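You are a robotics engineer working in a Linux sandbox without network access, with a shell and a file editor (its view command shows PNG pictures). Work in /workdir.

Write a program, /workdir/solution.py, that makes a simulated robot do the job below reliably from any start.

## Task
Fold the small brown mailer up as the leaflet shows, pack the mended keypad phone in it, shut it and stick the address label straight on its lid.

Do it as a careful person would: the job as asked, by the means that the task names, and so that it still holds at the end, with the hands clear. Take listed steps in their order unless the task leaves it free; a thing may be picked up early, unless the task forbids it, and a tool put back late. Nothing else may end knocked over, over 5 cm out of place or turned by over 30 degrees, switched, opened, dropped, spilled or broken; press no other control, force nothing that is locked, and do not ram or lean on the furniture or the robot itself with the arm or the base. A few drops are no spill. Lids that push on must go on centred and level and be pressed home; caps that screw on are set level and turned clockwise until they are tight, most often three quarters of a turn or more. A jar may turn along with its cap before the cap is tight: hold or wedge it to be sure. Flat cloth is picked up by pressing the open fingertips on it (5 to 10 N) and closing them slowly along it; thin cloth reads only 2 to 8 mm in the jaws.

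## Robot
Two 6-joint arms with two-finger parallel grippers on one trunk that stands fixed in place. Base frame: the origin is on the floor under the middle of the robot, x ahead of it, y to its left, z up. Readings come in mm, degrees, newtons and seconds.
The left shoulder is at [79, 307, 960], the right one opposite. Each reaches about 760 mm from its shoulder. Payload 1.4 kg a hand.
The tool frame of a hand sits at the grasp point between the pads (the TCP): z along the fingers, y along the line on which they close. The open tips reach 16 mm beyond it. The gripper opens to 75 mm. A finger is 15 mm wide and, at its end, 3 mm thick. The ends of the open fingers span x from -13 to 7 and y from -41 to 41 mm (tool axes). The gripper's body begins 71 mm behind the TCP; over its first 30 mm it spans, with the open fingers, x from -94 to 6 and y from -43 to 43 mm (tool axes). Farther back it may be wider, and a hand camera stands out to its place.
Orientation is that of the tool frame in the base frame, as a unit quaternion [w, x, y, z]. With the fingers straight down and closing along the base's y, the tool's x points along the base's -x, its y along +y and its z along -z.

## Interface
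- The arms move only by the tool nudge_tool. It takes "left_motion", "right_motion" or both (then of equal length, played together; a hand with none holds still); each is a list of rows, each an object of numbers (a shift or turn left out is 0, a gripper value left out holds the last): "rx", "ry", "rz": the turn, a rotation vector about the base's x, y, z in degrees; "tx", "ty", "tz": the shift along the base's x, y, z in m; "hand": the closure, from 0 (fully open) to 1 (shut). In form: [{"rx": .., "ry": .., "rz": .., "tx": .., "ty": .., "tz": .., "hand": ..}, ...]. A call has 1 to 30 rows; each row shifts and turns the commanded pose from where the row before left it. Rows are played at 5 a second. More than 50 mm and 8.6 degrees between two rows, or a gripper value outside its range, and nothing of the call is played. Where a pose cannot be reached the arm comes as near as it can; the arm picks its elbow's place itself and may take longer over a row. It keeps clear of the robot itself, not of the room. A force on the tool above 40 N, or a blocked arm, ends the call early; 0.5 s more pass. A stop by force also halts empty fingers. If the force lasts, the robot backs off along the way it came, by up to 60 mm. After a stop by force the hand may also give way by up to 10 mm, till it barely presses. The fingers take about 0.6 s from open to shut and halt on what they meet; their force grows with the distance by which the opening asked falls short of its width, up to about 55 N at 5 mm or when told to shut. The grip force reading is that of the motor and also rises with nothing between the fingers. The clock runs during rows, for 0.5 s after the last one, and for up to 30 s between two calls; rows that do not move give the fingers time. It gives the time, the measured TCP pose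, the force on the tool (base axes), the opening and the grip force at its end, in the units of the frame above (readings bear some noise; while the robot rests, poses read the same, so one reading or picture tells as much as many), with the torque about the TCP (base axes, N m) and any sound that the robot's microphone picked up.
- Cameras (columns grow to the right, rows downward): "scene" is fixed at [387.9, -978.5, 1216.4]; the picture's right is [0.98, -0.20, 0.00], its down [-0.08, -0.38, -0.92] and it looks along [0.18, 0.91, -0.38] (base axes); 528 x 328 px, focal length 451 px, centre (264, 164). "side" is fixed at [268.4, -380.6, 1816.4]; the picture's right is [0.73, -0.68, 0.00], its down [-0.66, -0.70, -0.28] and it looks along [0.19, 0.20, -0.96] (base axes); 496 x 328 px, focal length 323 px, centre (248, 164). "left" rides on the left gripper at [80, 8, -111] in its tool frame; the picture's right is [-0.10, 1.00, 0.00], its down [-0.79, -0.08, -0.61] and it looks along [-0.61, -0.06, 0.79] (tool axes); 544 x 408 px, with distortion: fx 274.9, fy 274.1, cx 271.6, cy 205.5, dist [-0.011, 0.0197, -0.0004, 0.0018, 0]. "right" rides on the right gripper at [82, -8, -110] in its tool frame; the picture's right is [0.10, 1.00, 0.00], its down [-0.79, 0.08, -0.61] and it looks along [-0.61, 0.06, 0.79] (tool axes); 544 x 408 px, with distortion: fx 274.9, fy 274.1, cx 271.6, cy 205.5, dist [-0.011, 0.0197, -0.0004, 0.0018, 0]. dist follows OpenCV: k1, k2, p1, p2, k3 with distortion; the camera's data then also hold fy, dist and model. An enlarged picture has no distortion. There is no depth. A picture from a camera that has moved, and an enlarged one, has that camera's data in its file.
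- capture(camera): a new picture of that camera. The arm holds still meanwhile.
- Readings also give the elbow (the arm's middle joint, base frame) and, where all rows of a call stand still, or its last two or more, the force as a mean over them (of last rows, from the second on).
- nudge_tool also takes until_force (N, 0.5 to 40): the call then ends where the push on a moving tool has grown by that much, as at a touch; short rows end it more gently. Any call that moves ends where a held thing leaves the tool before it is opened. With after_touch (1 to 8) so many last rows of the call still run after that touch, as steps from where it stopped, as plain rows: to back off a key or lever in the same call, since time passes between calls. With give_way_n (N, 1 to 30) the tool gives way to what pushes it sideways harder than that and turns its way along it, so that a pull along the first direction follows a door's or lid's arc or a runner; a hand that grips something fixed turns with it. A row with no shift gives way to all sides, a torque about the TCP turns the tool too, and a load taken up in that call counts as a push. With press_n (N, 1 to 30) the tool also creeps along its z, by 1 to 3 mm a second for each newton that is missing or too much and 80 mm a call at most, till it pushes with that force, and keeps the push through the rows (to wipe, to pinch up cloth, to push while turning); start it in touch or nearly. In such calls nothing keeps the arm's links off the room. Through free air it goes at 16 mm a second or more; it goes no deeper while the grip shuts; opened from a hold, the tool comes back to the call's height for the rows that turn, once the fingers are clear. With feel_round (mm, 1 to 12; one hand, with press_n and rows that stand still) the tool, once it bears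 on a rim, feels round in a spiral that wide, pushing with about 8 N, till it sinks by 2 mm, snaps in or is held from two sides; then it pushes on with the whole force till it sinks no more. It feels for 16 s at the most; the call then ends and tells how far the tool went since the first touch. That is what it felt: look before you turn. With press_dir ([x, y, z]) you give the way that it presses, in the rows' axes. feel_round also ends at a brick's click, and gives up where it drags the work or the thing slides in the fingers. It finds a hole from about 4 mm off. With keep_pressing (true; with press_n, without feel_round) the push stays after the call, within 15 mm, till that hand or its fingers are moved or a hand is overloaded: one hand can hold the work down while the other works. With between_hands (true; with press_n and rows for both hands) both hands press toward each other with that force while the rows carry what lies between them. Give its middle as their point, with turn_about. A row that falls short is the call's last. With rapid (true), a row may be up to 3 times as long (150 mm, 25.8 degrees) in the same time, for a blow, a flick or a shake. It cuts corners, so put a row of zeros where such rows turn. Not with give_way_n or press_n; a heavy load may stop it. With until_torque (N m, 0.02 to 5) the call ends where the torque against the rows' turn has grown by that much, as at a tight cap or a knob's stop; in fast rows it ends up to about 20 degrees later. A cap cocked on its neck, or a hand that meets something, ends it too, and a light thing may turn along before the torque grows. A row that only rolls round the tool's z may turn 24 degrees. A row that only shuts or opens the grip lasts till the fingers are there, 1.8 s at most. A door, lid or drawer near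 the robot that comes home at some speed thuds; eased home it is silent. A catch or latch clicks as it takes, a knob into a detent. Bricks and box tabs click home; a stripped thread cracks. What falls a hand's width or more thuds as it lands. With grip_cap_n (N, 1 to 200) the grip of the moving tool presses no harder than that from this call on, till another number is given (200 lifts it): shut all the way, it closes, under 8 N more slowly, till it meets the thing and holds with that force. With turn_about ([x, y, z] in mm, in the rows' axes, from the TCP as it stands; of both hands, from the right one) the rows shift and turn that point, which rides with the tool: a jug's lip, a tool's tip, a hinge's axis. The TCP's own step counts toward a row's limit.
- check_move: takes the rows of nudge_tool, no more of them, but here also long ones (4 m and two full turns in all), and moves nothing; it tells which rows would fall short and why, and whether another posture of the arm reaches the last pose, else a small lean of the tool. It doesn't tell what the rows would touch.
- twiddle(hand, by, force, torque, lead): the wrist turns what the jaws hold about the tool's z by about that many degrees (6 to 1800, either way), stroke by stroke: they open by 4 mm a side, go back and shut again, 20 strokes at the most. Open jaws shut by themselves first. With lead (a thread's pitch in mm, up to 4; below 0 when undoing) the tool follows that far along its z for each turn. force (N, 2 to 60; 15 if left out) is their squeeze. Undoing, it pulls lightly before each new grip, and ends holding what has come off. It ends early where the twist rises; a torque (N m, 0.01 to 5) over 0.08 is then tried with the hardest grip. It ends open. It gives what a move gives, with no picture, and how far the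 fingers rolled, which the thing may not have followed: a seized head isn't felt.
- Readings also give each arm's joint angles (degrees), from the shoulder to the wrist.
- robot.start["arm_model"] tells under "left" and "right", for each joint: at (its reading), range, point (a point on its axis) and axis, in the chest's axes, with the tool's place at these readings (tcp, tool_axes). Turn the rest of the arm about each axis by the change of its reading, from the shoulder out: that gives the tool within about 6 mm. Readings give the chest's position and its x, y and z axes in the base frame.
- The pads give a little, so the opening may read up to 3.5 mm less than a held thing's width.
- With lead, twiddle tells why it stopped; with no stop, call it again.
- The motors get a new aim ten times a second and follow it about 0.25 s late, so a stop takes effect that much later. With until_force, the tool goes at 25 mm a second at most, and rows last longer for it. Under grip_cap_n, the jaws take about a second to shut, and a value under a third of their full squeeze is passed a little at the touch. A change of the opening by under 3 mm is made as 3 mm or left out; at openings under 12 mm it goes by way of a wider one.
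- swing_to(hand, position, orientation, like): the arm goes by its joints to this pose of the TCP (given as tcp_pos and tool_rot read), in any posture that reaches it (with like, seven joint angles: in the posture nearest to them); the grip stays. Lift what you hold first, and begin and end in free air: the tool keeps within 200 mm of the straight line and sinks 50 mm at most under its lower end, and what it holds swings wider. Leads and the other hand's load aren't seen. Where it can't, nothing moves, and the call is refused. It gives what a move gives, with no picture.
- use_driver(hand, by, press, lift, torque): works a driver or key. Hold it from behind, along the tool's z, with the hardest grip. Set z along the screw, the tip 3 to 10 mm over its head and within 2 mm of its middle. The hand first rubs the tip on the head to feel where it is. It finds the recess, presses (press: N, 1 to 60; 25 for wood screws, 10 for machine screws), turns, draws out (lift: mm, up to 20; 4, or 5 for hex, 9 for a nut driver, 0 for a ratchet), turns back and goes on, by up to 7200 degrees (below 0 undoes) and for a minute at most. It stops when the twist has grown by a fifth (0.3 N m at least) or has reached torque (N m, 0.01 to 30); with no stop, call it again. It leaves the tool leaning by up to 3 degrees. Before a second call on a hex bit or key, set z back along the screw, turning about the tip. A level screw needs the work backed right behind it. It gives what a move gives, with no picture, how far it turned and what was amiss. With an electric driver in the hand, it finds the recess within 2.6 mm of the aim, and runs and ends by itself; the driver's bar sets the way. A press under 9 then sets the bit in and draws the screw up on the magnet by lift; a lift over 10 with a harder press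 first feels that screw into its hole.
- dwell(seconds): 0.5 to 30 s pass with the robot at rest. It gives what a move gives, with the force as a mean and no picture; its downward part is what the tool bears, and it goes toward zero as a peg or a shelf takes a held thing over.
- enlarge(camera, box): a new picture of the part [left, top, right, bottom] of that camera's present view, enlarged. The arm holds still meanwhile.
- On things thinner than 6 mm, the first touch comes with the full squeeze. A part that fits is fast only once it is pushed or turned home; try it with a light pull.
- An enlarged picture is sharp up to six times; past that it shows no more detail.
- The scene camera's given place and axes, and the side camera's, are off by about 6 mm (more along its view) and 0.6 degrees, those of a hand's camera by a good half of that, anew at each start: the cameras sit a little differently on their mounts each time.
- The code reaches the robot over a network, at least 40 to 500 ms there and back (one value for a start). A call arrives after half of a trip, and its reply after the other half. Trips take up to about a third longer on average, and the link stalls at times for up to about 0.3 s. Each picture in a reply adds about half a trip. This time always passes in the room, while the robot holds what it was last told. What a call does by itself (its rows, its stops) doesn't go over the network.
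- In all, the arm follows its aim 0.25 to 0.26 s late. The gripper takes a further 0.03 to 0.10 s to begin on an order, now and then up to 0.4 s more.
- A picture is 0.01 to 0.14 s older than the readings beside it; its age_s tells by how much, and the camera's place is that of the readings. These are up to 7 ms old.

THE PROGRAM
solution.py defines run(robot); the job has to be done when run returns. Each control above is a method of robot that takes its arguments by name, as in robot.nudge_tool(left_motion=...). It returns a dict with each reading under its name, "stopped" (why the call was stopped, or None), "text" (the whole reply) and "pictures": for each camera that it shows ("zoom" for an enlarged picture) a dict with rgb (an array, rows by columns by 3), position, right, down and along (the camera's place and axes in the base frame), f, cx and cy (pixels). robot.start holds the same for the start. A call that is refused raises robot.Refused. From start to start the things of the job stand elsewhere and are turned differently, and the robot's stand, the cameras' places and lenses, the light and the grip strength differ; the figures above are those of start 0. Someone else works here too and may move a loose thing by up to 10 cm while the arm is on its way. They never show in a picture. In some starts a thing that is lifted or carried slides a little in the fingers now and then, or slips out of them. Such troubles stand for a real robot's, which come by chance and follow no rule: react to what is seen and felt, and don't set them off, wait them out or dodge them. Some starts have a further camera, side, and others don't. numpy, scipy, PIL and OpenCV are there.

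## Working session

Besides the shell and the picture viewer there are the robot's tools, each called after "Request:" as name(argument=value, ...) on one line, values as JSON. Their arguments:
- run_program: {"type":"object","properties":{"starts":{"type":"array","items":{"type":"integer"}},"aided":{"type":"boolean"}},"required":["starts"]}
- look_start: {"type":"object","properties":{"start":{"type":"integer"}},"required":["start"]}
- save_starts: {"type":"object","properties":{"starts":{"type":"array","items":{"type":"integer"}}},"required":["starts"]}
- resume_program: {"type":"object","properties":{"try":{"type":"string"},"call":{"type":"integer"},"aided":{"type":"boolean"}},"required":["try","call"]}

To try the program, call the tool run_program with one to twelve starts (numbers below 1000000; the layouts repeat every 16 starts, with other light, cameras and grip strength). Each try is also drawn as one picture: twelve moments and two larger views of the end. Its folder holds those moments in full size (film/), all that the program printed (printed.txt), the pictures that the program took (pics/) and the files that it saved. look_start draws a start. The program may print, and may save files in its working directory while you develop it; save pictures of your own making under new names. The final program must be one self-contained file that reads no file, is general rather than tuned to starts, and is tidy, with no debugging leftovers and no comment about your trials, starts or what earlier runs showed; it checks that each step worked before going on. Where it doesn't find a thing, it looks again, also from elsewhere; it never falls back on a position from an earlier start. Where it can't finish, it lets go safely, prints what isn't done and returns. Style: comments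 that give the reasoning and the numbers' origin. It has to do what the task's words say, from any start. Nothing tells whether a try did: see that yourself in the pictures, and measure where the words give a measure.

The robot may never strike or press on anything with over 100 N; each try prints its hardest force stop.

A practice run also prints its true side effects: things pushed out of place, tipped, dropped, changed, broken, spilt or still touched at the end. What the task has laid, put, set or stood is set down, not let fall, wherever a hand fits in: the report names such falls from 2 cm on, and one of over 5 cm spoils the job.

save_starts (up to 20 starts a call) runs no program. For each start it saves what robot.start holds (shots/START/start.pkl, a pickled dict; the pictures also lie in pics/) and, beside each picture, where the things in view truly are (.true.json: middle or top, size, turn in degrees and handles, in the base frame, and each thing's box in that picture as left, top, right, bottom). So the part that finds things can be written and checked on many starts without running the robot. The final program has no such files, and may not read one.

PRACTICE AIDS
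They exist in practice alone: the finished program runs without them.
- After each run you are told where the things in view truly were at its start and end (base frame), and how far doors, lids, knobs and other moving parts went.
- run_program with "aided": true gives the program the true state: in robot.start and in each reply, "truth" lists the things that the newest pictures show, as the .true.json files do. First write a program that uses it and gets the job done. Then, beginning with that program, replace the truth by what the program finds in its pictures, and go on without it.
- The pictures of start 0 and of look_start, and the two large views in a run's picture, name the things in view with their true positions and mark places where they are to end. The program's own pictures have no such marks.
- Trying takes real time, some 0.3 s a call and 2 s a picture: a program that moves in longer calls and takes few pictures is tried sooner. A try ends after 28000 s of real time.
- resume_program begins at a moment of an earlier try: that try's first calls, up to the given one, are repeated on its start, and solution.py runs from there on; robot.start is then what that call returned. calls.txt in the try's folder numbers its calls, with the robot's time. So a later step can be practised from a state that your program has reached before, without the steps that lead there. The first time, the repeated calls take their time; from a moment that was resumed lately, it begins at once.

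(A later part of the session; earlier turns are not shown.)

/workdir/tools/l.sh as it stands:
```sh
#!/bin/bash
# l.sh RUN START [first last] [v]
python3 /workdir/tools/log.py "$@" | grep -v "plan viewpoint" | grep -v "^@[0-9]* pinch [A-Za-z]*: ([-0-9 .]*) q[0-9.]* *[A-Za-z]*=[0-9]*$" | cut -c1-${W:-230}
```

```bash
cd /workdir; cat src/20_card.py src/60_tracking.py src/70_survey.py
```

```text
# ---------------------------------------------------------------------------------------------------- the mailer
# The cut of the blank, measured in pictures taken from straight above: its right half, from the thumb notch in the
# front wall round to the middle of the tuck flap.
BLANK = mirrored([
    (0, -91.1), (5.6, -92.6), (9.6, -96.6), (11.1, -102), (90.8, -102), (90.8, -100), (114, -98.4), (140, -84.4),
    (140, -60.5), (137, -57.3), (137, -55.1), (142, -55.1), (142, -51.6), (194.3, -48.5), (194.3, -38),
    (196.4, -36.5), (196.4, -20.5), (194.3, -19), (194.3, 19), (196.4, 20.5), (196.4, 36.5), (194.3, 38),
    (194.3, 48.5), (142, 51.6), (142, 55.1), (137, 55.1), (137, 57.3), (140, 60.5), (140, 84.4), (114, 98.4),
    (90.8, 100), (90.8, 101.5), (83, 101.5), (83, 105.5), (89, 106.8), (100, 113.9), (109.6, 126.3), (116.4, 139.3),
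    (121, 149.3), (121, 186.5), (82.4, 200.2), (82.4, 206.3), (77.5, 206.3), (77.5, 228.5), (75.2, 235.8),
    (70.8, 242), (64.6, 246.2), (57.5, 248.4), (0, 248.4)])
BLANK_SHAPE = Outline(BLANK)
LETTER = {1: "R", -1: "L"}


class Panel:
    """A stiff part of the blank. It hangs on its parent by a crease through `hinge`, and lies toward `outward`."""

    def __init__(self, parent, hinge, outward, points):
        self.parent, self.outline = parent, Outline(points)
        self.hinge = np.array([*hinge, -CARD / 2])
        self.axis = np.array([outward[1], -outward[0], 0.0])


def cut_panels():
    """Parents come before their children. A crease reads 0 when flat and 90 when folded up."""
    panels = {
        "base": Panel(None, (0, 0), (0, 1), rectangle(186, 108)),
        "front": Panel("base", (0, -54), (0, -1), mirrored([(0, -91), (8, -94), (11, -102), (90.8, -102), (90.8, -54)])),
        "back": Panel("base", (0, 54), (0, 1), mirrored([(90.8, 54), (90.8, 101.7)])),
        "lid": Panel("back", (0, 102), (0, 1), mirrored([(82.4, 102), (82.4, 206.5)])),
        "tuck": Panel("lid", (0, 207), (0, 1), mirrored(
            [(77.5, 207), (77.5, 228.5), (75.2, 235.8), (70.8, 242), (64.6, 246.2), (57.5, 248.4)]))}
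    ear = [(90, 57.3), (137, 57.3), (140, 60.5), (140, 84.4), (114, 98.4), (90, 100)]
    # On either side: front and back ear, outer wall, wall top, inner wall with its two tabs, and the lid's wing.
    halves = {
        "fear": ("front", 90, [(x, -y) for x, y in ear[::-1]]),
        "bear": ("back", 90, ear),
        "out": ("base", 93, [(93, -55.1), (141, -55.1), (141, 55.1), (93, 55.1)]),
        "top": ("out", 141, [(141, -51.6), (148, -51.3), (148, 51.3), (141, 51.6)]),
        "in": ("top", 148, [(148, -51.3), (194.3, -48.5), (194.3, -38), (196.4, -36.5), (196.4, -20.5), (194.3, -19),
                            (194.3, 19), (196.4, 20.5), (196.4, 36.5), (194.3, 38), (194.3, 48.5), (148, 51.3)]),
        "wing": ("lid", 82, [(82, 105.5), (89, 106.8), (100, 113.9), (109.6, 126.3), (116.4, 139.3), (121, 149.3),
                             (121, 186.5), (82, 200.2)])}
    for side, letter in LETTER.items():
        for name, (parent, x, points) in halves.items():
            panels[letter + name] = Panel(letter + parent if parent in halves else parent, (side * x, 0), (side, 0),
                                          [(side * a, b) for a, b in points[::side]])
    return panels


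PANELS = cut_panels()
CREASES = list(PANELS)[1:]


def side_creases(side, *angles):
    """Names the angles of a side's outer wall, wall top, inner wall and two ears."""
    return {LETTER[side] + name: angle for name, angle in zip(("out", "top", "in", "fear", "bear"), angles)}


LATCHED = {side: {**side_creases(side, 90, 80, 99, 88, 88), "front": 89, "back": 89} for side in LETTER}
SPRUNG = {side: side_creases(side, 60, 35, 75) for side in LETTER}  # rolled over, but the tabs have not caught


def latched(angles, side):
    outer, top, inner = (angles[LETTER[side] + name] for name in ("out", "top", "in"))
    return outer > 82 and top + inner > 165


def frames(angles):
    """For each panel, the pose that takes a point of the flat blank to the mailer's frame.

    The angle "tilt" rocks the whole mailer about the front crease.
    """
    out = {"base": about((0, -54, -CARD), EX, angles.get("tilt", 0))}
    for name in CREASES:
        panel = PANELS[name]
        out[name] = out[panel.parent] @ about(panel.hinge, panel.axis, angles.get(name, 0))
    return out


# ---------------------------------------------------------------------------------------------------- reading the folds
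def panel_tables():
    """Points round all panels with their tangents and panel numbers; and the panel at each mm of the blank."""
    rims = [edge_samples(panel.outline.points, 5) for panel in PANELS.values()]
    grid = ground_grid((0, 0), (260, 260), 0, 1)
    distances = np.array([panel.outline.distance(grid) for panel in PANELS.values()])
    return (np.vstack([points for points, _ in rims]) - EZ * CARD / 2, np.vstack([along for _, along in rims]),
            np.repeat(range(len(rims)), [len(points) for points, _ in rims]),
            np.where(distances.min(0) < 0.8, distances.argmin(0), -1))


RIM, RIM_ALONG, RIM_PANEL, OWNER = panel_tables()


def hangs_on(name, crease):
    return name is not None and (name == crease or hangs_on(PANELS[name].parent, crease))


MOVES_WITH = np.array([[hangs_on(name, crease) for crease in CREASES] for name in PANELS])
Contour = namedtuple("Contour", "points outward panel pixels normals lengths free")
Reading = namedtuple("Reading", "M angles share")


def panel_poses(M, angles):
    return M @ np.array(list(frames(angles).values()))


def contour(view, F):
    """The edges of the card that a view should show with the panels at F. `free` ones have no card behind them."""
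    R, camera = F[RIM_PANEL, :3, :3], view.T[:3, 3]
    points, along = (np.einsum("nij,nj->ni", R, v) for v in (RIM, RIM_ALONG))
    points, face = points + F[RIM_PANEL, :3, 3], R[:, :, 2]
    outward = unit(np.cross(along, points - camera))
    outward *= np.sign((outward * np.cross(along, face)).sum(1, keepdims=True))
    points += face * CARD / 2 * np.sign((outward * face).sum(1, keepdims=True))  # the face that stands out farther
    pixels = view.project(points)
    k = np.flatnonzero(view.inside(pixels, 4) & (view.sample(view.hidden, pixels) < 0.1))
    # How far behind each point a ray that passes just outside it meets another panel.
    rays = points[k] + 2.5 * outward[k] - camera
    origins, ways = np.einsum("pji,pj->pi", F[:, :3, :3], camera - F[:, :3, 3]), rays @ F[:, :3, :3]
    nearest, numbers = np.full(len(k), np.inf), np.arange(len(F))[:, None]
    for z in (0, -CARD):
        t = (z - origins[:, None, 2]) / (ways[..., 2] + 1e-9)
        i, j = (np.clip(origins[:, None, axis] + t * ways[..., axis] + 260.5, 0, 520).astype(int) for axis in (0, 1))
        nearest = np.minimum(nearest, np.where((OWNER[j, i] == numbers) & (RIM_PANEL[k] != numbers), t, np.inf).min(0))
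    behind = (nearest - 1) * np.linalg.norm(rays, axis=1)
    k, behind = k[behind > 9], behind[behind > 9]
    tangents = view.project(points[k] + along[k]) - pixels[k]
    normals = unit(tangents)[:, ::-1] * (-1, 1)
    normals *= np.sign(((view.project(points[k] + outward[k]) - pixels[k]) * normals).sum(1, keepdims=True))
    return Contour(points[k], outward[k], RIM_PANEL[k], pixels[k], normals, 5 * np.linalg.norm(tangents, axis=1), np.isinf(behind))


def edge_strength(view, edge, steps):
    """How clearly the picture has each edge at these pixel steps outward, from 0 to about 1."""
    probes = edge.pixels[:, None] + np.r_[steps - 1, steps + 1][:, None] * edge.normals[:, None]
    fall = np.subtract(*np.split(view.sample(view.marks, probes), 2, 1))
    return np.where(edge.free[:, None], np.maximum(fall[..., 0], 0) / 0.25, np.abs(fall[..., 1]) / 0.25)


def agreement(views, M, angles):
    """How well a state of the mailer explains the pictures, in pixels of edge found."""
    F, score = panel_poses(M, angles), 0
    corners = [apply(T, lifted(panel.outline.points, z)) for T, panel in zip(F, PANELS.values()) for z in (0, -CARD)]
    for view in views:
        edge, mask = contour(view, F), np.zeros(view.card.shape, np.uint8)
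        score += edge.lengths @ (np.minimum(edge_strength(view, edge, np.arange(-1.5, 2)).max(1), 1) - 0.45)
        pixels = np.int32((view.project(np.vstack(corners)) - 0.5) * 16)
        for polygon in np.split(pixels, np.cumsum([len(c) for c in corners])[:-1]):
            cv2.fillPoly(mask, [polygon], 1, shift=4)
        score += cv2.mean(view.card, mask)[0] * cv2.countNonZero(mask) / 6
    return score


def lid_down(angles):
    """Whether the tuck flap has reached the front wall."""
    return angles["lid"] + angles["back"] > 155


def boxed_in(angles):
    """The creases that cannot move, so that pictures could only mislead: on the bench, in a latched wall, under the lid."""
    names = [LETTER[side] + name for side in LETTER if latched(angles, side) for name in ("top", "in", "fear", "bear")]
    return names + ["tuck", "Lwing", "Rwing"] * int(lid_down(angles) or angles["back"] < 15) + ["lid"] * int(angles["back"] < 15)


def refine(views, M, angles, expected, reaches):
    """Moves the mailer, its creases and a little the cameras onto the nearest edges. Gives M, angles and the share found."""
    angles, turns, wide = dict(angles), np.zeros((len(views), 3)), 0.0
    cameras, n, unseen = [view.T for view in views], 3 + len(CREASES), boxed_in(angles)
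    for reach in reaches:
        F, rows, errors, weights = panel_poses(M, angles), [], [], []
        hinges = np.array([apply(T, PANELS[name].hinge) for T, name in zip(F[1:], CREASES)])
        pivots = np.array([T[:3, :3] @ PANELS[name].axis for T, name in zip(F[1:], CREASES)]) * RAD
        for k, view in enumerate(views):
            edge, steps = contour(view, F), np.arange(-reach, reach + 0.01, 0.25)
            strength = edge_strength(view, edge, steps)
            best = (np.minimum(strength, 1) * (1 - 0.3 * np.abs(steps) / reach) + 0.05 * strength).argmax(1)
            near = np.maximum(strength - 0.6 * strength[np.arange(len(best)), best, None], 0) * (np.abs(steps - steps[best, None]) < 2)
            errors.append(near @ steps / (near.sum(1) + 1e-9) - wide * edge.free)
            weights.append(np.clip(2 * strength.max(1) - 0.6, 0, 1) * edge.lengths / 8 * np.where(edge.free, 1, 0.5))
            gain = edge.outward * ((view.project(edge.points + edge.outward) - edge.pixels) * edge.normals).sum(1, keepdims=True)
            J = np.zeros((len(gain), n + 3 * len(views) + 1))
            J[:, :2], J[:, 2], J[:, -1] = gain[:, :2], np.cross(edge.points - M[:3, 3], gain)[:, 2] * RAD, edge.free
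            J[:, 3:n] = np.einsum("nck,ck->nc", np.cross(edge.points[:, None] - hinges, gain[:, None]), pivots) * MOVES_WITH[edge.panel]
            J[:, n + 3 * k:n + 3 * k + 3] = np.cross(gain, edge.points - view.T[:3, 3]) * RAD
            rows.append(J)
        J, error, weight = np.vstack(rows), np.concatenate(errors), np.concatenate(weights)
        astray = np.array([(expected[name] - angles[name]) * (name not in unseen) for name in CREASES])
        pull = np.r_[0, 0, 0, astray * (np.abs(astray) < 12), -turns.ravel(), -wide]
        firmness = np.r_[30, 30, 10, [0.01 if name in unseen else 4 for name in CREASES], [0.15] * turns.size, 0.3] ** -2.0
        x = np.zeros(len(pull))
        for _ in range(4):
            w = weight / (1 + ((error - J @ x) / (0.3 + reach / 5)) ** 2)
            x = np.linalg.solve(J.T * w @ J + np.diag(firmness), J.T * w @ error + firmness * pull)
        M, turns, wide = level(*(xy_yaw(M) + x[:3])), turns + x[n:-1].reshape(-1, 3), wide + x[-1]
        angles.update({name: angles[name] + change for name, change in zip(CREASES, x[3:n])})
        for view, T, turn in zip(views, cameras, turns):
            view.T = pose(from_rotvec(turn * RAD) @ T[:3, :3], T[:3, 3])
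    found = (np.abs(error - J @ x) < 1.5) & (weight > 0)
    return M, angles, found[J[:, -1] > 0].mean()


def locate(views, M, angles, far, turn):
    """The place within `far` mm and `turn` degrees of M where the least of the card would show as something else."""
    grid = ground_grid((0, 73), (192, 168), 0, 16).reshape(-1, 3)
    points = np.vstack([apply(F, grid[PANELS[name].outline.distance(grid) < 0]) for name, F in frames(angles).items()])
    images = [cv2.GaussianBlur(np.minimum(view.card, 0.2), (0, 0), 2) for view in views]
    best, spans = xy_yaw(M), np.array([far, far, turn], float)
    while spans[0] > 5:
        steps = np.stack(np.meshgrid(*(np.linspace(-s, s, 2 * max(2, int(s / p)) + 1) for s, p in zip(spans, (20, 20, 8)))), -1)
        places = best + steps.reshape(-1, 3)
        scores = np.concatenate([sum(view.seen_from_above(image, spread_out(points, some, TABLE + CARD)).sum(1)
                                     for view, image in zip(views, images)) for some in np.array_split(places, len(places) // 100)])
        best, spans = places[scores.argmax()], np.minimum(spans / 2.5, (16, 16, 6))
    return level(*best)


def trials(angles, name):
    """Other states of the mailer: a crease turned, alone or with the next one turned back; or a whole side changed."""
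    low, high = {"lid": (-36, 92), "wing": (-60, 108)}.get(name.lstrip("LR"), (0, 126))
    states = [{**angles, name: angle} for angle in range(low, high + 1, 6)]
    child = {"back": "lid", "lid": "tuck", "Lout": "Lin", "Rout": "Rin", "Ltop": "Lin", "Rtop": "Rin"}.get(name)
    states += [{**state, child: angles[name] + angles[child] - state[name]} for state in states if child]
    for side, letter in LETTER.items():
        if name == letter + "out" and min(angles[letter + "fear"], angles[letter + "bear"]) > 60:
            states = states * (not latched(angles, side)) + [{**angles, **LATCHED[side]}, {**angles, **SPRUNG[side]}]
    return states * (name not in boxed_in(angles))


def read_mailer(views, M, expected, far, turn):
    """The mailer's place and creases, and the share of its outline that the pictures bear out."""
    def merit(angles):  # a crease leaves what is expected of it only for 30 pixels of edge, so hidden ones stay
        return agreement(views, M, angles) - sum(min(2 * abs(angles[name] - expected[name]), 30) for name in CREASES)

    views = [copy(view) for view in views]
    M, angles, share = refine(views, locate(views, M, expected, far, turn), expected, expected, (9, 7, 5, 3))
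    for _ in range(3):
        before = angles
        for name in CREASES:
            angles = max([angles] + trials(angles, name), key=merit)
        if angles is before:
            break
        M, angles, share = refine(views, M, angles, expected, (7, 5, 3))
    for side in LETTER:
        if latched(angles, side):
            angles.update({name: LATCHED[side][name] for name in boxed_in(angles) if name in LATCHED[side]})
    return Reading(*refine(views, M, angles, expected, (3, 2.5, 2)))


# ---------------------------------------------------------------------------------------------------- looking round
OVERVIEWS = [((5, 190), (35, 190)), ((15, 300), (42, 300)), ((-5, 130), (25, 130))]


class Surveyor(Mover):
    """Finds the things on the bench."""

    def picture(self, arm):
        return View(self.rig.call("capture", camera=arm.name)["pictures"][arm.name], arm.pose() @ arm.mount)

    def overview(self, *stands):
        """Pictures from high over each half of the bench. stands: how far the hands tip back, and how far out they are."""
        views = []
        for back, out in stands:
            self.travel_both({side: place(AHEAD @ hand_turn(side, (0, back, 0)), (290 + 2 * back, -out * side, 980))
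                              for side in HANDS}, 0, cap=20, rest=2)
            views += [self.picture(arm) for arm in self.arms.values()]
        return views

    def calibration_poses(self, arm, count, seed):
        """Poses that see the blank from 200 to 290 mm above it, with joint angles as unlike each other as can be."""
        rng, n = np.random.default_rng(seed), 1500
        R = AHEAD @ hand_turn(arm.side, rng.uniform((-20, -15, -30), (45, 45, 110), (n, 3)))
        sight = R @ (-0.45, 0, 0.89)  # a little above the middle of the picture, where the fingers are not
        target = apply(self.M, (0, 30, 0)) + lifted(rng.uniform(-40, 40, (n, 2)))
        T = place(R, target + sight * (rng.uniform(200, 290, n) / sight[:, 2])[:, None], arm.mount[:3, 3])
        x, y, z = T[:, :3, 3].T
        T = T[(z > 870) & (z < 1050) & (x > 200) & (x < 500) & (np.abs(y) < 330)]  # above the feeder, short of the leaflet
        T = T[self.spare(arm, T[:, None], 0, other=self.standing(self.arms[-arm.side])) > 5][:60]
        if len(T) < count:
            raise Failed("the blank lies where the cameras cannot see it well")
        q = np.array([arm.chain.inverse(t, arm.q)[0] for t in T])
        scaled = (q - q.mean(0)) / q.std(0)
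        chosen = [np.argmax((scaled ** 2).sum(1))]
        while len(chosen) < count:
            chosen.append(np.argmax(np.min([((scaled - scaled[k]) ** 2).sum(1) for k in chosen], 0)))
        return T[sorted(chosen, key=lambda k: q[k, 5])]

    def parking(self, side):
        return place(AHEAD @ hand_turn(side, (10, 5, 20)), (320, self.M[1, 3] / 2 - 320 * side, 940))

    def park(self):
        self.travel_both({side: self.parking(side) for side in HANDS}, 0, cap=20, rest=0)

    def calibrate(self, seed):
        """Calibrates both arms on the flat blank. Tells whether the pictures agree; they do not if it has been moved."""
        sightings = []
        for side, arm in self.arms.items():
            aside = place(AHEAD @ hand_turn(-side, (10, 10, 20)), (290, 420 * side, 960))
            self.travel_both({-side: aside, side: arm.goal}, 0)
            for T in self.calibration_poses(arm, 7, seed):
                self.travel(arm, T, rest=2)
                fit = camera_from_blank(self.picture(arm), self.M)
                if fit:
                    sightings.append((arm, arm.bent(), *fit))
        self.M, misfits = calibrate_arms(self.arms, self.M, sightings)
        dev_log("  misfits", misfits)  #DEV
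        if (misfits < 3).sum() >= 12:
            return True
        for arm in self.arms.values():
            arm.calibrate(UNCALIBRATED)
        return False

    def note_phone(self, phone):
        self.phone, self.blocks["phone"] = phone, (shift(phone, EZ * PHONE[2] / 2), PHONE / 2)

    def note_label(self, label):
        self.label = label
        self.blocks["feeder"] = (label @ pose(None, (0, LABEL_OUT, -FEEDER[2] / 2)), FEEDER / 2)
        self.blocks["label"] = (label, np.r_[LABEL / 2, 1])

    def search(self, find, what, views=None):
        """What find(views) finds in the first overview, which may be given, or else in those from elsewhere."""
        for stands in OVERVIEWS:
            found = find(views or self.overview(*stands))
            if found is not None:
                return found
            views = None
        raise Lost(f"the {what} is not to be seen")

    def survey(self):
        for arm in self.arms.values():
            self.rig.anchor(arm)
        for attempt in range(4):
            try:
                self.M = self.search(find_blank, "flat mailer")
                if self.calibrate(attempt):
                    break
            except Failed as failure:
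                dev_log("  FAILED", failure)  #DEV
                continue
        else:
            raise Lost("the arms could not be calibrated on the flat mailer")
        views = self.overview(*OVERVIEWS[0])
        dev_gauge(self)  #DEV
        dev_dump("overview2", views, self.M)  #DEV
        self.near, self.left, foot = self.search(lambda views: find_bench(views, self.M), "leaflet", views)
        board = foot @ about((0, 0, 0), EX, LEAFLET_SLOPE) @ pose(None, (0, LEAFLET[1] / 2, -40))
        self.blocks["leaflet"] = (board, np.r_[LEAFLET / 2, 40])
        self.note_phone(self.search(find_phone, "phone", views))
        self.note_label(self.search(find_label, "label", views))
        dev_log("  bench", self.near, self.left, xy_yaw(foot), "phone", xy_yaw(self.phone), "label", xy_yaw(self.label))  #DEV

    def viewpoint(self, arm, target, like, other=()):
        """A pose that has the target in the upper part of the picture, above the fingers. like: hand_tilt and distance."""
        def make(x):
            R = AHEAD @ hand_tilt(arm.side, x[:, 0], x[:, 1])
            camera = target - R @ (-sin(15), 0, cos(15)) * x[:, 2:]
            return inv(self.M) @ place(R, camera, arm.mount[:3, 3])[:, None]

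        return self.M @ self.best(arm, make, like, [15, 25, 60], 0, other=other)[0][0]

    def close_views(self, tilt, azimuth, distance):
        """Each hand sees the mailer aslant from its own side."""
        height = max(apply(F, lifted(PANELS[name].outline.points))[:, 2].max() for name, F in frames(self.angles).items())
        target = apply(self.M, (0, 45 if self.angles["back"] < 50 else 5, min(height / 3, 45)))
        left = self.viewpoint(self.arms[-1], target, [tilt, azimuth, distance])
        right = self.viewpoint(self.arms[1], target, [tilt, azimuth, distance], swept(self.arms[-1], [left], 0))
        self.travel_both({-1: left, 1: right}, 0, cap=20, rest=2)
        return [self.picture(arm) for arm in self.arms.values()]

    def look(self):
        """Reads the mailer's place and creases anew. If it is not where it was, the search widens to the whole bench."""
        for attempt, like in enumerate(2 * [(27, 55, 335), (15, 80, 350)]):
            if attempt == 2:
                self.M = locate(self.overview(*OVERVIEWS[0]), level(450, 50, -90), self.angles, 330, 180)
            # Only from low down does a lid that is not quite shut stand out against the bench.
            views = self.close_views(*((50, 85, 310) if self.angles["lid"] > 60 and attempt == 0 else like))
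            reading = read_mailer(views, self.M, self.angles, 50, 24)
            if reading.share < 0.9:
                reading = max(reading, read_mailer(views, self.M, self.angles, 140, 72), key=lambda r: r.share)
            moved = np.linalg.norm(reading.M[:3, 3] - self.M[:3, 3])
            dev_look(self, views, reading)  #DEV
            if reading.share > 0.7:
                self.M, self.angles = reading.M, reading.angles
            if reading.share > (0.7 if attempt else 0.85) and moved < 70:
                return views
        raise Lost("the mailer cannot be made out")
```

```bash
cd /workdir; cat src/75_pushing.py src/85_finishing.py
```

```text
# ---------------------------------------------------------------------------------------------------- pushing card
# How a hand meets the card, in the mailer's frame: the tool's pose, the way it pushes, the creases that have
# changed, the opening, and the point of the tool that touches.
Touch = namedtuple("Touch", "pose push creases opening point", defaults=(0.0, TIP))
Hold = namedtuple("Hold", "arm pose opening force point", defaults=(16, TIP))  # 16 N bear the side load of any fold


class Plan:
    """A hand's way through one fold.

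    key(u, x) gives the Touch at the stage u. The numbers x set the hand's posture and are chosen for room. The ways
    in and out are rows of stage, stand-off against the push and a further shift; `wide` is the opening on them.
    """

    def __init__(self, room, arm, key, entry, stages, leave, like, span, touch, other=(), wide=None, before=None):
        self.arm, self.key, self.wide = arm, key, wide
        self.entry, self.leave = (self.dense(rows) for rows in (entry, leave))
        rows = self.entry + [(u,) for u in stages] + self.leave
        touches = [self.on_way(row, np.array(like, float)) for row in rows]
        openings, self.states = [t.opening for t in touches], [room.state(**t.creases) for t in touches]
        if before:
            self.states[:len(self.entry)] = [room.state(**before)] * len(self.entry)
        path, self.x = room.best(arm, lambda x: np.stack([self.on_way(row, x).pose for row in rows], 1), like, span,
                                 openings, self.states, touch, other)
        self.space = swept(arm, room.M @ path, openings)

    @staticmethod
    def dense(rows):
        rows = [np.pad(np.array(row, float), (0, 5 - len(row))) for row in rows]
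        return [r for a, b in zip(rows, rows[1:]) for r in np.linspace(a, b, int(np.abs(b - a).max() / 25) + 2)[:-1]] + rows[-1:]

    def on_way(self, row, x=None):
        touch = self.key(row[0], self.x if x is None else x)
        if len(row) == 1:
            return touch
        return touch._replace(pose=shift(touch.pose, row[2:] - touch.push * row[1]), opening=self.wide or touch.opening)

    def at(self, u):
        return self.key(u, self.x)


class Pusher(Surveyor):
    """Contact moves. The arms are too soft to go where they are told against card, so the load is fed forward."""

    def work(self, arm, path, opening=None, force=(0, 0, 0), point=TIP, **options):
        """A move with poses and forces in the mailer's frame."""
        forces, points = np.broadcast_arrays(np.atleast_2d(force), np.atleast_2d(point))
        loads = [load(self.M[:3, :3] @ f, p) for f, p in zip(forces, points)]
        self.go(arm, list(self.M @ np.asarray(path)), opening, loads, **options)

    def through(self, arm, touches, step=12, **options):
        self.via(arm, [self.M @ t.pose for t in touches], step, opening=[t.opening for t in touches], **options)

    def exact(self, arm, point=TIP, tolerance=2):
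        """Makes up for the joints that friction has stopped short."""
        for _ in range(2):
            if np.linalg.norm(apply(arm.goal, point) - apply(arm.pose(), point)) > tolerance:
                short = arm.goal_q - SLACK * arm.heading - arm.q
                arm.offset += 0.9 * short * (short * arm.heading > 0)
                self.stay(arm, 1, rest=0)

    def approach(self, plan, cap=20):
        first = plan.on_way(plan.entry[0])
        self.travel(plan.arm, self.M @ first.pose, first.opening, cap=cap, rest=0)

    def enter(self, plan, **options):
        self.through(plan.arm, [plan.on_way(row) for row in plan.entry[1:]], **{"free": True, **options})

    def leave(self, plan, *stages):
        """Lets the card spring back through these stages, and draws the hand out."""
        self.through(plan.arm, [plan.at(u) for u in stages] + [plan.on_way(row) for row in plan.leave], rest=0)

    def plan_hold(self, arm, like, span, other, states=None, opening=40):
        """A place for the fingertips on the card that lies on the bench: X to the hand's side, Y, and its hand_tilt.

        Apart, the two fingertips also keep the mailer from turning.
        """
        def make(x):
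            return place(hand_tilt(arm.side, *x[:, 2:].T), vector(x[:, 0] * arm.side, x[:, 1], 0))[:, None]

        return Hold(arm, self.best(arm, make, like, span, opening, states, other=other)[0][0], opening)

    def hold(self, hold, high=0):
        """Presses the mailer on the bench."""
        arm, T, opening, force, point = hold._replace(pose=self.M @ hold.pose)
        self.travel(arm, shift(T, EZ * (52 + high) - T[:3, 2] * 12), opening, cap=20, rest=0)
        self.via(arm, [shift(T, EZ * (10 + high))], step=15, rest=0, free=True)
        for share in (1, 0.8, 0.6):  # friction in the joints can pass for the 40 N that stop the robot
            path = line(arm.goal, shift(T, EZ), 5)
            ramp = np.clip(np.arange(len(path) + 3) + 2 - len(path), 0, 4) / 4
            try:
                return self.go(arm, path + path[-1:] * 3, force=[load(-EZ * force * share * f, point) for f in ramp], rest=0)
            except Stopped:
                continue
        raise Failed(f"the {arm.name} hand cannot hold the mailer down")

    def unhold(self, arm):
        self.via(arm, [shift(arm.goal, EZ * 10), shift(arm.goal, EZ * 50 - arm.goal[:3, 2] * 15)], step=15, rest=0)

    def follow(self, plan, first, last, stride, slope, force=0.5, most=18, tolerance=2.5, push=None):
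        """Folds from stage to stage, and sets the push by how far the finger lags. slope: N per degree to expect."""
        arm, stages = plan.arm, np.linspace(first - stride, last + stride, 80)
        track = np.array([apply(t.pose, t.point) for t in map(plan.at, stages)])
        u, reached, stalls = first, first, 0
        seen = []  #DEV
        while stalls < 5:
            before, was = u, force
            if u - reached < 0.7 * stride:
                u = min(last, u + stride)
                force = min(most, force + slope * (u - before))
            stalls, rows = 0 if u > before else stalls + 1, max(3, int((u - before) / 9) + 2)
            touches = [plan.at(v) for v in np.linspace(before, u, rows)[1:]]
            ways = np.array([t.push if push is None else push for t in touches])
            self.work(arm, [t.pose for t in touches], [t.opening for t in touches],
                      ways * np.linspace(was, force, rows)[1:, None], [t.point for t in touches], rest=0)
            touch, way = touches[-1], ways[-1]
            tip = self.tip(arm, touch.point)
            reached, lag = stages[np.linalg.norm(track - tip, axis=1).argmin()], (apply(touch.pose, touch.point) - tip) @ way
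            seen.append("%.3g>%.3g(%.1fN e%.0f p%.0f)" % (u, reached, force, lag, np.linalg.norm(apply(touch.pose, touch.point) - tip - lag * way)))  #DEV
            if u == last and lag < tolerance:
                break
            way = self.M[:3, :3] @ way
            stiffness = min(1 / (way @ arm.compliance(touch.point) @ way), 0.6)
            force = float(np.clip(force + np.clip(lag, -8, 8) * (stiffness + 0.08), 0, most))
        dev_log("  follow", *seen, verbose=True)  #DEV
        dev_peek(self, "followed")  #DEV
        return force

    def guide(self, plan, stages, force, most, tolerance, across):
        """Keeps a finger on its track in the upright plane that holds the axis `across`, whatever the card does."""
        arm, R, plane, force = plan.arm, self.M[:3, :3], across + EZ, np.array(force, float)
        seen = []  #DEV
        for before, u in zip(stages, stages[1:]):
            for start in (before, u, u):
                touches = [plan.at(v) for v in ((start + u) / 2, u)]
                point = touches[-1].point
                self.work(arm, [t.pose for t in touches], [t.opening for t in touches], force, point, rest=0)
                error = (apply(touches[-1].pose, point) - self.tip(arm, point)) * plane
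                seen.append("%.1f:F%.0f,%.0f e%.0f,%.0f w%.0f" % (u, force @ across, force[2], error @ across, error[2], arm.width - touches[-1].opening))  #DEV
                more = np.linalg.solve(R.T @ arm.compliance(point) @ R + 0.5 * np.eye(3), error)
                force = force + 0.55 * unit(more) * min(np.linalg.norm(more), 2.5)
                force = unit(force) * min(np.linalg.norm(force), most)
                if np.linalg.norm(error) < (1 if u == stages[-1] else 2) * tolerance:
                    break
        dev_log("  guide", " | ".join(seen), verbose=True)  #DEV
        dev_peek(self, "guided")  #DEV
        return force


# ---------------------------------------------------------------------------------------------------- packing and shutting
LID_TOP = 46.0  # height of the shut lid in the mailer's frame


class Packer(Folder):
    """The steps from the open box on."""

    def carry_phone(self, target, most_roll=0, high=30, aside=(0, 0, 0)):
        """Takes the phone by its long sides and sets it down; rolled a little, the hand keeps off the upright lid."""
        arm = self.arms[-1 if self.phone[1, 3] > -60 else 1]
        blocks, self.blocks = self.blocks, self.all_but("phone")

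        def ends(x):  # x: the hand's lean along the phone, the roll at the end, and which way round it takes the phone
            grip = place(hand_turn(arm.side, vector(x[..., 0], 0, 90)), (0, 0, 3))
            roll = place(turned("XZ", x[..., 1], 0), vector(0, 0, PHONE[1] / 2 * sin(np.abs(x[..., 1]))), np.zeros(3))
            way_round = place(turned("XZ", 0, 180 * (x[..., 2] > 0)), (0, 0, 0), np.zeros(3))
            return self.phone @ way_round @ grip, target @ roll @ grip

        def make(x):
            return inv(self.M) @ np.stack([shift(T, EZ * up) for T in ends(x) for up in (70, 35, 0)], 1)

        try:
            take, put = ends(self.best(arm, make, [5, most_roll / 2, 0], [33, most_roll / 2, 1], [OPEN] * 3 + [60] * 3)[1])
        finally:
            self.blocks = blocks
        yield
        self.travel(arm, shift(take, 70 * EZ), OPEN, cap=200, rest=2)
        seen = find_phone([self.picture(arm)])
        x, y, yaw = (np.inf, 0, 0) if seen is None else xy_yaw(inv(self.phone) @ seen)
        dev_log("  phone close-up", np.array([x, y, yaw]), verbose=True)  #DEV
        if np.hypot(x, y) > 15 or abs(sin(yaw)) > sin(12):
            raise Failed("the phone is not where it was")
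        take = self.phone @ level(x, y, wrap(2 * yaw) / 2, 0) @ inv(self.phone) @ take
        self.blocks = self.all_but("phone")
        self.via(arm, [shift(take, 30 * EZ), take], step=12, free=True)
        self.stay(arm, 6, 0, cap=20)
        self.check_phone(arm)
        self.via(arm, [shift(take, high * EZ)], step=20)
        self.check_phone(arm)
        arm.cargo = apply(inv(put) @ target, edge_samples(rectangle(*PHONE[:2]), 20)[0])
        try:
            self.travel(arm, shift(put, high * EZ + aside), free=False)
        except Failed:  # back to where it came from, rather than let it fall
            put, target = take, self.phone
            self.travel(arm, shift(put, high * EZ), free=False)
        finally:
            arm.cargo = None
        self.check_phone(arm)
        self.via(arm, [shift(put, high * EZ), shift(put, 8 * EZ)], step=12)
        self.via(arm, [put], step=3)
        dev_peek(self, "set down")  #DEV
        self.stay(arm, 3, 62)
        self.via(arm, [shift(put, 70 * EZ)], step=20, rest=2)
        seen = find_phone([self.picture(arm)], target[2, 3])
        dev_log("  phone lies", None if seen is None else xy_yaw(inv(target) @ seen))  #DEV
        if seen is None:
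            raise Failed("the phone is not where it was put")
        self.note_phone(seen)

    @staticmethod
    def check_phone(arm):
        if abs(arm.width - PHONE[1]) > 7:
            raise Failed("the phone is not in the hand")

    def pack(self):
        """The hand comes in from the front: along the lid, it could catch an edge and drag the box away."""
        return self.carry_phone(self.M @ pose(None, (0, -2, 0)), 12, 75, -30 * self.M[:3, 1])

    def twist(self, name, side, last, rest, grip, like, span, also=lambda u: {}):
        """Clamps a flap of the lid and turns the wrist about its crease, so that the lid itself bears no load.

        grip(x) is the point to clamp; x[0] slants the fingers in the flap's plane.
        """
        arm, bent = self.arms[side], self.angles[name]

        def key(u, x):
            creases = {name: u, **also(u)}
            turn = turned("ZX", -side * x[..., 0], 0) @ axes(-EY, side * EX)
            T = frames(self.state(**creases))[name] @ place(turn, vector(*grip(x), -CARD / 2))
            return Touch(T, T[..., :3, 2], creases)

        plan = Plan(self, arm, key, [(bent, 55), (bent, 0)], np.linspace(bent, last, 7), [(rest, 0), (rest, 55)], like, span,
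                    [name], wide=38)
        hold = (self.plan_rail if self.latched(-side) else self.plan_floor)(self.arms[-side], plan.space)
        yield
        self.approach(plan)
        self.hold(hold)
        self.enter(plan)
        self.stay(arm, 7, 0)
        dev_log("  clamp", arm.width, verbose=True)  #DEV
        self.through(arm, [plan.at(u) for u in np.linspace(bent, last, int(abs(last - bent) / 7) + 2)[1:]], step=8, turn=8)
        dev_peek(self, "twisted")  #DEV
        self.rig.dwell(5 if name == "tuck" else 15)
        self.through(arm, [plan.at(u) for u in np.linspace(last, rest, int(abs(last - rest) / 8) + 2)[1:]], step=8, turn=8, rest=0)
        self.stay(arm, 2, plan.wide, rest=0)
        self.leave(plan)
        self.unhold(hold.arm)
        self.angles[name] = rest

    def fold_wing(self, side, last=146, rest=86):
        return self.twist(LETTER[side] + "wing", side, last, rest, lambda x: (side * x[..., 2], x[..., 1]), [42, 172, 106], [8, 4, 2])

    def flatten_wing(self, side):
        """A wing that has got bent forward too early stands in the way of the side wall's top."""
        return self.fold_wing(side, -10 - 0.7 * self.angles[LETTER[side] + "wing"], 0)

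    def fold_tuck(self):
        """The wrist cannot turn far enough by itself, so the lid is leaned back for the last part."""
        lid = self.angles["lid"]
        return self.twist("tuck", -1, 100, 55, lambda x: (-x[..., 1], 222), [30, 0], [15, 25],
                          lambda u: {"lid": np.interp(u, (65, 100), (lid, -24))})

    def shut_lid(self):
        """Takes lid and tuck flap between the fingers like a V, swings that down into the box and presses it home."""
        arm, lid, tuck = self.arms[-1], min(self.angles["lid"], 20), self.angles["tuck"]
        swung = min(self.angles["lid"] - lid, 40)  # a lid that was down before has not sprung back all the way
        # Lid and tuck, the front finger's stand-off, the gap behind the lid, the distance from the crease, more tilt.
        table = [(lid, tuck, 22, 14, 33, 16), (lid, tuck, 7, 14, 33, 10), (max(lid, 4), max(70, tuck), 1, 14, 31, 4),
                 (max(lid, 7), max(92, tuck + 8), 1, 12, 30, 0), (max(lid, 12), 107, 0, 7, 30, 0), (20, 119, 0, 0, 30, 0)]

        def key(u, x):
            """Up to stage 5 the V forms; from there on u - 5 is the angle by which it has swung down."""
            a, b, off, gap, r, more = between(table, u)
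            creases, turn = {"lid": a, "tuck": b}, hand_turn(-1, vector(x[..., 0], x[..., 1] + more, 90))
            p, behind = self.spot("tuck", 8, 207 + r, off, creases), self.spot("lid", 8, 207, gap, creases)
            normal = frames(self.state(**creases))["lid"][:3, 2]
            opening = (behind - p) @ normal / (turn[..., 1] @ normal)
            point, swing = TIP - EY * opening[..., None] / 2, max(u - 5, swung)
            T = about((0, 54, 46.5), EX, swing) @ place(turn, p, point)
            return Touch(T, -EZ, {"lid": a + swing, "tuck": b}, opening - 3 * (u > 5), point)

        plan = Plan(self, arm, key, [(0,), (1,)], (2, 3, 4, 5, 20, 40, 62), [], [10, -8], [15, 12], ["tuck", "lid", "front"])
        yield
        self.approach(plan, cap=40)
        self.enter(plan, step=10)
        self.exact(arm, plan.at(1).point)
        force = self.guide(plan, (1, 2, 3, 4, 5), -2 * EZ, 14, 3.5, EY)
        self.work(arm, [plan.at(5).pose] * 2, plan.at(5.01).opening, force, rest=0)
        self.work(arm, [plan.at(u).pose for u in np.linspace(5, 17, 4)[1:] + swung], None, -3.2 * EZ)
        dev_peek(self, "swung")  #DEV
        # The hand turns no faster than the lid comes down: an overfolded tuck would not press on the front wall.
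        self.follow(plan, 17 + swung, 62, 9, 0, 2.6, most=10, tolerance=5)
        self.press_home(arm, plan.at(62).pose, 57)
        self.angles.update(lid=90, tuck=90)

    def press_lid(self):
        """The tuck flap is in, but the lid has come up again. The longer it is held down, the less it springs."""
        arm, lid = self.arms[-1], self.angles["lid"]
        plan = Plan(self, arm, self.sweeping(arm, "lid", -20, 190, lid - 1, 90, 0), [(lid, 5, 0, 0, 45), (lid, 5)], (lid, 90),
                    [(90, 50)], [20, 10, 40] * 2, [20, 20, 50] * 2, ["lid", "tuck", "front"])
        yield
        self.approach(plan)
        self.enter(plan)
        self.follow(plan, lid, 90, 9, 0.2, 3, most=12, push=-EZ)
        self.work(arm, [plan.at(90).pose] * 2, None, -15 * EZ)
        self.rig.dwell(30)
        self.stay(arm, 3, None, [-8 * EZ, -3 * EZ, 0 * EZ], rest=0)
        self.leave(plan)
        self.angles["lid"] = 90

    def shut(self):
        return self.angles["lid"] + self.angles["back"] > 174

    def press_home(self, arm, T, tilt):
        """The finger on the lid stays and presses, while the other one opens out of the way over the front wall."""
        on_lid, upright = apply(T, TIP + EY * arm.width / 2), rot(EX, -tilt) @ T[:3, :3]
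        depth = on_lid[2] - LID_TOP - 2
        # The hand's tilt, the opening, how far the finger has sunk, and its force.
        table = [(tilt, arm.width, 0, 3), (30, arm.width + 2, 0, 3), (15, arm.width + 9, 0, 3), (6, 44, 2, 3),
                 (6, 56, 10, 4), (6, 56, depth, 7), (6, 56, depth, 15)]
        for u in range(1, len(table)):
            tilts, openings, sunk, forces = np.transpose([between(table, v) for v in (u - 0.67, u - 0.33, u)])
            points = TIP + EY * openings[:, None] / 2
            self.work(arm, place(turned("XZ", tilts, 0) @ upright, on_lid - EZ * sunk[:, None], points), openings,
                      -EZ * forces[:, None], points)
            dev_peek(self, "home %d" % u)  #DEV
        self.rig.dwell(15)
        self.stay(arm, 3, None, [-8 * EZ, -3 * EZ, 0 * EZ], rest=0)
        self.via(arm, [shift(arm.goal, 70 * EZ)], rest=0)
```

```bash
cd /workdir; cat src/86_label.py; W=200 tools/l.sh 082 19 | tail -60
```

```text
# ---------------------------------------------------------------------------------------------------- the label
LABEL_PLACE = pose(None, (18, 1, LID_TOP))  # on the lid, as the leaflet draws it
LABEL_GRIP = np.array([0, 11 - LABEL[1] / 2, 0])  # the fingertips reach 11 mm in; the label overhangs by 25
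DROOP = 6  # degrees that the label hangs lower than the fingers point


def label_grip(x, back=0, up=0, laying=False):
    """The tool's pose at a level label, for x: its pitch, its yaw, and the side that the camera is on.

    For laying, the hand turns such that the label, which then sticks out along the fingers, has its far edge level.
    """
    slope = laying * (90 - x[..., 0] + DROOP)
    yaw = turned("XZX", -slope, x[..., 1], slope)
    return place(yaw @ hand_turn(1, vector(0, x[..., 0], np.where(x[..., 2] < 0, -90, 90))), LABEL_GRIP - yaw @ EY * back + EZ * up)


class Labeller(Packer):
    def stick_label(self):
        """One grip has to do for peeling the label off its feeder and for laying it on the lid."""
        arm = self.arms[1 if self.label[1, 3] < 60 else -1]
        helper, blocks = self.arms[-arm.side], self.blocks

        def make(x):
            return np.stack([inv(self.M) @ self.label @ label_grip(x, *key) for key in ((45, 50), (8, 3), (-10, 90))]
                            + [LABEL_PLACE @ label_grip(x, *key, True) for key in ((-15, 85), (0, 10), (45, 45))], 1)

        self.blocks = self.all_but("label")
        try:
            path, x = self.best(arm, make, [57, 0, 0], [14, 50, 1], 20, touch=["lid"], pull=12)
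        finally:
            self.blocks = blocks
        press = self.best(helper, lambda x: LABEL_PLACE @ place(hand_turn(helper.side, x[:, 2:]), lifted(x[:, :2]))[:, None],
                          [0, 20, 25, -5, 60], [18, 14, 30, 30, 70], 0, touch=["lid"], other=swept(arm, self.M @ path[4:], 20))[0][0]
        yield
        self.peel(arm, x)
        self.lay(arm, x, Hold(helper, press, 0, 6))
        self.dab(helper)

    def peel(self, arm, x):
        self.travel(arm, self.label @ label_grip(x, 45, 50), 26, cap=20, rest=2)
        seen = find_label([self.picture(arm)], 3)
        dev_log("  close-up", None if seen is None else diff(seen, self.label) * (1, 1, 1, 57, 57, 57))  #DEV
        if seen is None or np.linalg.norm(seen[:3, 3] - self.label[:3, 3]) > 20:
            raise Failed("the label is not where it was")
        self.via(arm, [seen @ label_grip(x, *key) for key in ((36, 18), (16, 6), (0, 0))], step=7, free=True)
        self.exact(arm)
        self.stay(arm, 8, 0)
        dev_label(self, "gripped")  #DEV
        self.via(arm, [seen @ label_grip(x, *key) for key in ((0, 25), (-5, 45), (-10, 70), (-10, 100))], step=4)
        self.blocks = self.all_but("label")
        dev_label(self, "peeled")  #DEV

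    def lay(self, arm, x, press):
        """Sets the label's far end on the lid, lowers the rest, and lets go while the other hand presses on it."""
        ahead, slope = rot(EZ, x[1]) @ EY, 90 - x[0] + DROOP

        def sloping(angle, up=0):  # the label, tipped about its far edge
            return shift(self.M @ LABEL_PLACE @ about(EY * LABEL[1] / 2, -EX, angle), EZ * up)

        held = inv(label_grip(x)) @ about(LABEL_GRIP, np.cross(EZ, ahead), slope)
        self.travel(arm, sloping(slope, 35) @ inv(held))
        held = self.label_in_hand(arm, held)
        dev_label(self, "looked at")  #DEV
        T = sloping(slope, 2) @ inv(held)
        grip = apply(inv(held), TIP)
        self.via(arm, [shift(T, 5 * EZ)], free=True)
        self.exact(arm)
        dev_label(self, "over")  #DEV
        path = [place(T[:3, :3], apply(sloping(angle, 2), grip)) for angle in np.linspace(slope, 6, 4)]
        self.via(arm, path, step=4)
        dev_label(self, "laid")  #DEV
        self.hold(press)
        back = self.M[:3, :3] @ -ahead
        self.stay(arm, 3, 14)
        self.via(arm, [shift(path[-1], 30 * back)], step=3, rest=0)
        dev_label(self, "let go")  #DEV
        self.via(arm, [shift(path[-1], 45 * back + 45 * EZ)], step=12, rest=0)
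        self.unhold(press.arm)
        self.travel(arm, self.parking(arm.side), 0, rest=0)

    def label_in_hand(self, arm, held):
        """The label's pose in the tool's frame, as the other hand sees it."""
        helper, L = self.arms[-arm.side], arm.pose() @ held

        def make(x):
            return L @ pose(from_rotvec(x[3:] * RAD), x[:3])

        for like in ([15, 95, 230], [30, 70, 260]):
            self.travel(helper, self.viewpoint(helper, L[:3, 3], like, self.standing(arm)), 0, rest=2)
            x, share = fit_label([self.picture(helper)], make, np.zeros(6), [5, 5, 3, 4, 2, 6], (16, 10, 6, 4, 3))
            dev_log("  in hand", x, round(share, 2))  #DEV
            if share > 0.5:
                return inv(arm.pose()) @ make(x)
        raise Failed("the label is not in the hand")

    def label_on_lid(self, views):
        """How far the label lies off its place (X, Y and yaw), or None if the lid does not show it."""
        lid = self.M @ frames(self.angles)["lid"] @ inv(frames({"back": 90, "lid": 90})["lid"]) @ LABEL_PLACE
        x, share = fit_label(views, lambda x: lid @ level(*x), np.zeros(4), [10, 10, 10, 2], (16, 10, 6, 4, 3))
        dev_log("  on lid", x, round(share, 2))  #DEV
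        white = [view.sample(view.warmth, view.project(apply(lid @ level(*x), lifted(rectangle(40, 70))))) < 0.2 for view in views]
        return x[:3] if share > 0.3 and np.mean(white) > 0.7 else None

    def dab(self, arm):
        """Presses the label on all over, from the end that stuck first. Wiping would drag the light parcel along."""
        def make(x):
            return LABEL_PLACE @ place(hand_turn(arm.side, vector(0, x[:, :1], 0)), [(0, 36, 0), (0, -37, 0)])

        ends = self.best(arm, make, [10], [20], 46, touch=["lid"])[0]
        self.travel(arm, self.M @ shift(ends[0], 40 * EZ), 16, cap=20, rest=0)
        self.via(arm, [self.M @ shift(ends[0], 12 * EZ)], step=14, free=True)
        spots = np.linspace(*ends, 5)
        for opening, row in ((16, spots), (46, spots[::-1])):
            self.work(arm, [shift(T, up * EZ) for T in row for up in (12, 5, 1, 0, 0, 0, 12)], opening,
                      [-force * EZ for T in row for force in (0, 0, 3, 7, 7, 7, 0)], rest=0)
        dev_label(self, "dabbed")  #DEV
        self.unhold(arm)
 blank [351 -102.3 104 ] 0.53; bench 150.0 248.0 [638.2 -85.2 -98 ] phone [333 184.7 -7.7] label [387.6 -364.3 -97.9]; (340 -104 108.) 
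@49 pinch Lin: station [340.2 -103.7 108.2] inf -> ((7.3), ([370, 10, -88])) 14; move phone [230 190 -90]; phone lies [0.1 2.2 0.7]; (340 -103 108.) 
@65 pinch Lin: station [340.1 -102.8 108.3] inf -> ((7.3), ([370, 10, -88])) 14; way 17; (379 -33 168.) 
@80 pinch Lin: station [378.5 -32.6 168.1] inf -> ((7.3), ([370, 10, -88])) 14; way 17; (463 33 -160.)  (466 33 -160.) 
@99 pinch Lin: station [465.6 32.9 -160.4] inf -> ((7.3), ([370, 10, -88])) 14; way 17; !limit at 40 N; FAILED stopped in row 16 (left hand): the force on the tool passed its limit at 40 N (the readin
@135 pinch Lin: station [399.8 38.3 -126.9] 30.0 -> ((7.3), ([370, 10, -88])) 14; way 18; (374 7 -91.) 
@150 pinch Lin: (376 -3 -91.) Lin=11
@163 pinch Lin: (375 -7 -91.) Lin=20
@176 pinch Rin: (376 -4 -91.) Rin=10
@189 pinch Rin: (377 -3 -91.) Rin=20
@202 pinch front: (378 -3 -91.) front=14
@215 pinch front: !limit at 40 N; FAILED stopped in row 8 (right hand): the force on the tool passed its limit at 40 N (the readings are from af; (389 -2 -90.)  phone found [231.6 189.2 -89.9];
@247 pinch front: !limit at 40 N; FAILED stopped in row 9 (right hand): the force on the tool passed its limit at 40 N (the readings are from af; (399 -1 -90.)  phone found [230.7 187.7 -89.9];
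@279 pinch front: plan pinch right reach -48; (402 -1 -90.) front=24
@292 lift_front: plan right trunk -24; (403 -1 -90.) front=41
@310 prop_back: station [402.5 -1 -90.4] 40.0 -> ((7.3), ([370, 10, -88])) 14; move phone [245 205 60]; phone lies [-3.9 1.6 -0.1]; (403 -1 -90.) 
@326 prop_back: station [402.8 -0.8 -90.5] 40.0 -> ((7.3), ([370, 10, -88])) 14; no place for the phone -6 0; way 18; (368 10 -89.) 
@341 prop_back: (370 7 -90.) back=38 front=31
@359 raise_back: station [370.1 7.4 -90.4] 7.0 -> (0.0, ([410, 10, -88])) 1; way 50; (410 11 -89.) back=32 <q0.89>
@374 raise_back: (407 5 -89.) back=73
@393 raise_front: (407 6 -89.) front=81
@415 fold_ear 1 back: (407 6 -90.) Rbear=84 back=68
@433 fold_ear 1 front: (403 6 -90.) Rfear=83 back=65 front=78 <MERR [-0. -5.  0.]>
@450 fold_ear -1 back: (403 6 -90.) Lbear=84 <MERR [-1. -5.  0.]>
@468 fold_ear -1 front: (404 6 -89.) Lfear=84 Rin=17 Rtop=-4
@486 lift_side -1: (403 5 -90.) Lin=24 Lout=44 <MERR [ 0. -4.  0.]> <Lin=24(19!)>
@510 roll_side -1: !left the tool; !click; (401 -8 -90.) Lout=90 back=87 front=87 Lin=0 Lbear=0 Lfear=0
@570 pinch Rin: (404 3 -91.) Rin=27 front=90
@583 lift_side 1: (403 2 -91.) Rout=43 Rtop=0
@607 roll_side 1: !left the tool; !click; (403 1 -92.) Rout=89 Rin=0 Rbear=0 Rfear=0
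@653 pack: phone lies [-1.9 -4.7 -1.6]; (399 0 -93.) 
@669 fold_wing 1: (396 -2 -94.) Rwing=81
@686 fold_wing -1: (394 -0 -92.) Lwing=83 <Rwing=80(85!)>
@703 fold_tuck: (396 -0 -92.) back=90 lid=-5 tuck=57
@720 shut_lid: (405 -7 -91.) Lbear=88 Lfear=87 Lin=104 Lout=78 Ltop=88 lid=86 tuck=90 <Lout=78(90!)> <Ltop=88(79!)> <Lwing=83(89!)> <Rwing=81(89!)>
@752 flatten_wing -1: plan left bench -171; plan left reach -243; FAILED no room for the left hand (bench); (404 -8 -91.) Rout=93 <Lout=77(90!)> <Ltop=89(79!)> <Lwing=83(89!)> <Rwing=81(89!)>
@757 flatten_wing -1: plan left bench -172; plan left reach -243; FAILED no room for the left hand (bench); (405 -5 -91.) Rout=88 <Lout=80(90!)> <Ltop=89(79!)> <Lwing=83(89!)> <Rwing=81(89!)>
@762 flatten_wing -1: plan left bench -173; plan left reach -243; FAILED no room for the left hand (bench); (404 -7 -91.) Rout=92 <Lout=78(90!)> <Ltop=89(79!)> <Lwing=83(89!)> <Rwing=81(89!)>
@769 roll_side -1: !left the tool; (411 11 -94.) Lin=8 Lout=95 Ltop=74 <Lfear=85(90!)> <Lin=8(86!)> <Lout=95(89!)> <Ltop=74(94!)> <Lwing=83(89!)> <Rwing=81(89!)>
@824 roll_side -1: (410 6 -94.) Lout=85 Lin=0 Lbear=0 Lfear=0 Ltop=0 <MERR [ 3. -2. -0.]> <Lwing=83(89!)> <Rwing=81(89!)>
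@859 stick_label: close-up [2.5 -2.2 -3.6 0 0 0.6]; in hand [9 -8.7 4.2 0.9 -1.1 -6.3] 0.81; (411 9 -94.) Lout=91 <Lwing=83(89!)> <Rwing=81(89!)> on lid [-0.5 3.5 -0.1 -0.7] 0.57; END #898 t1874 wall2
```

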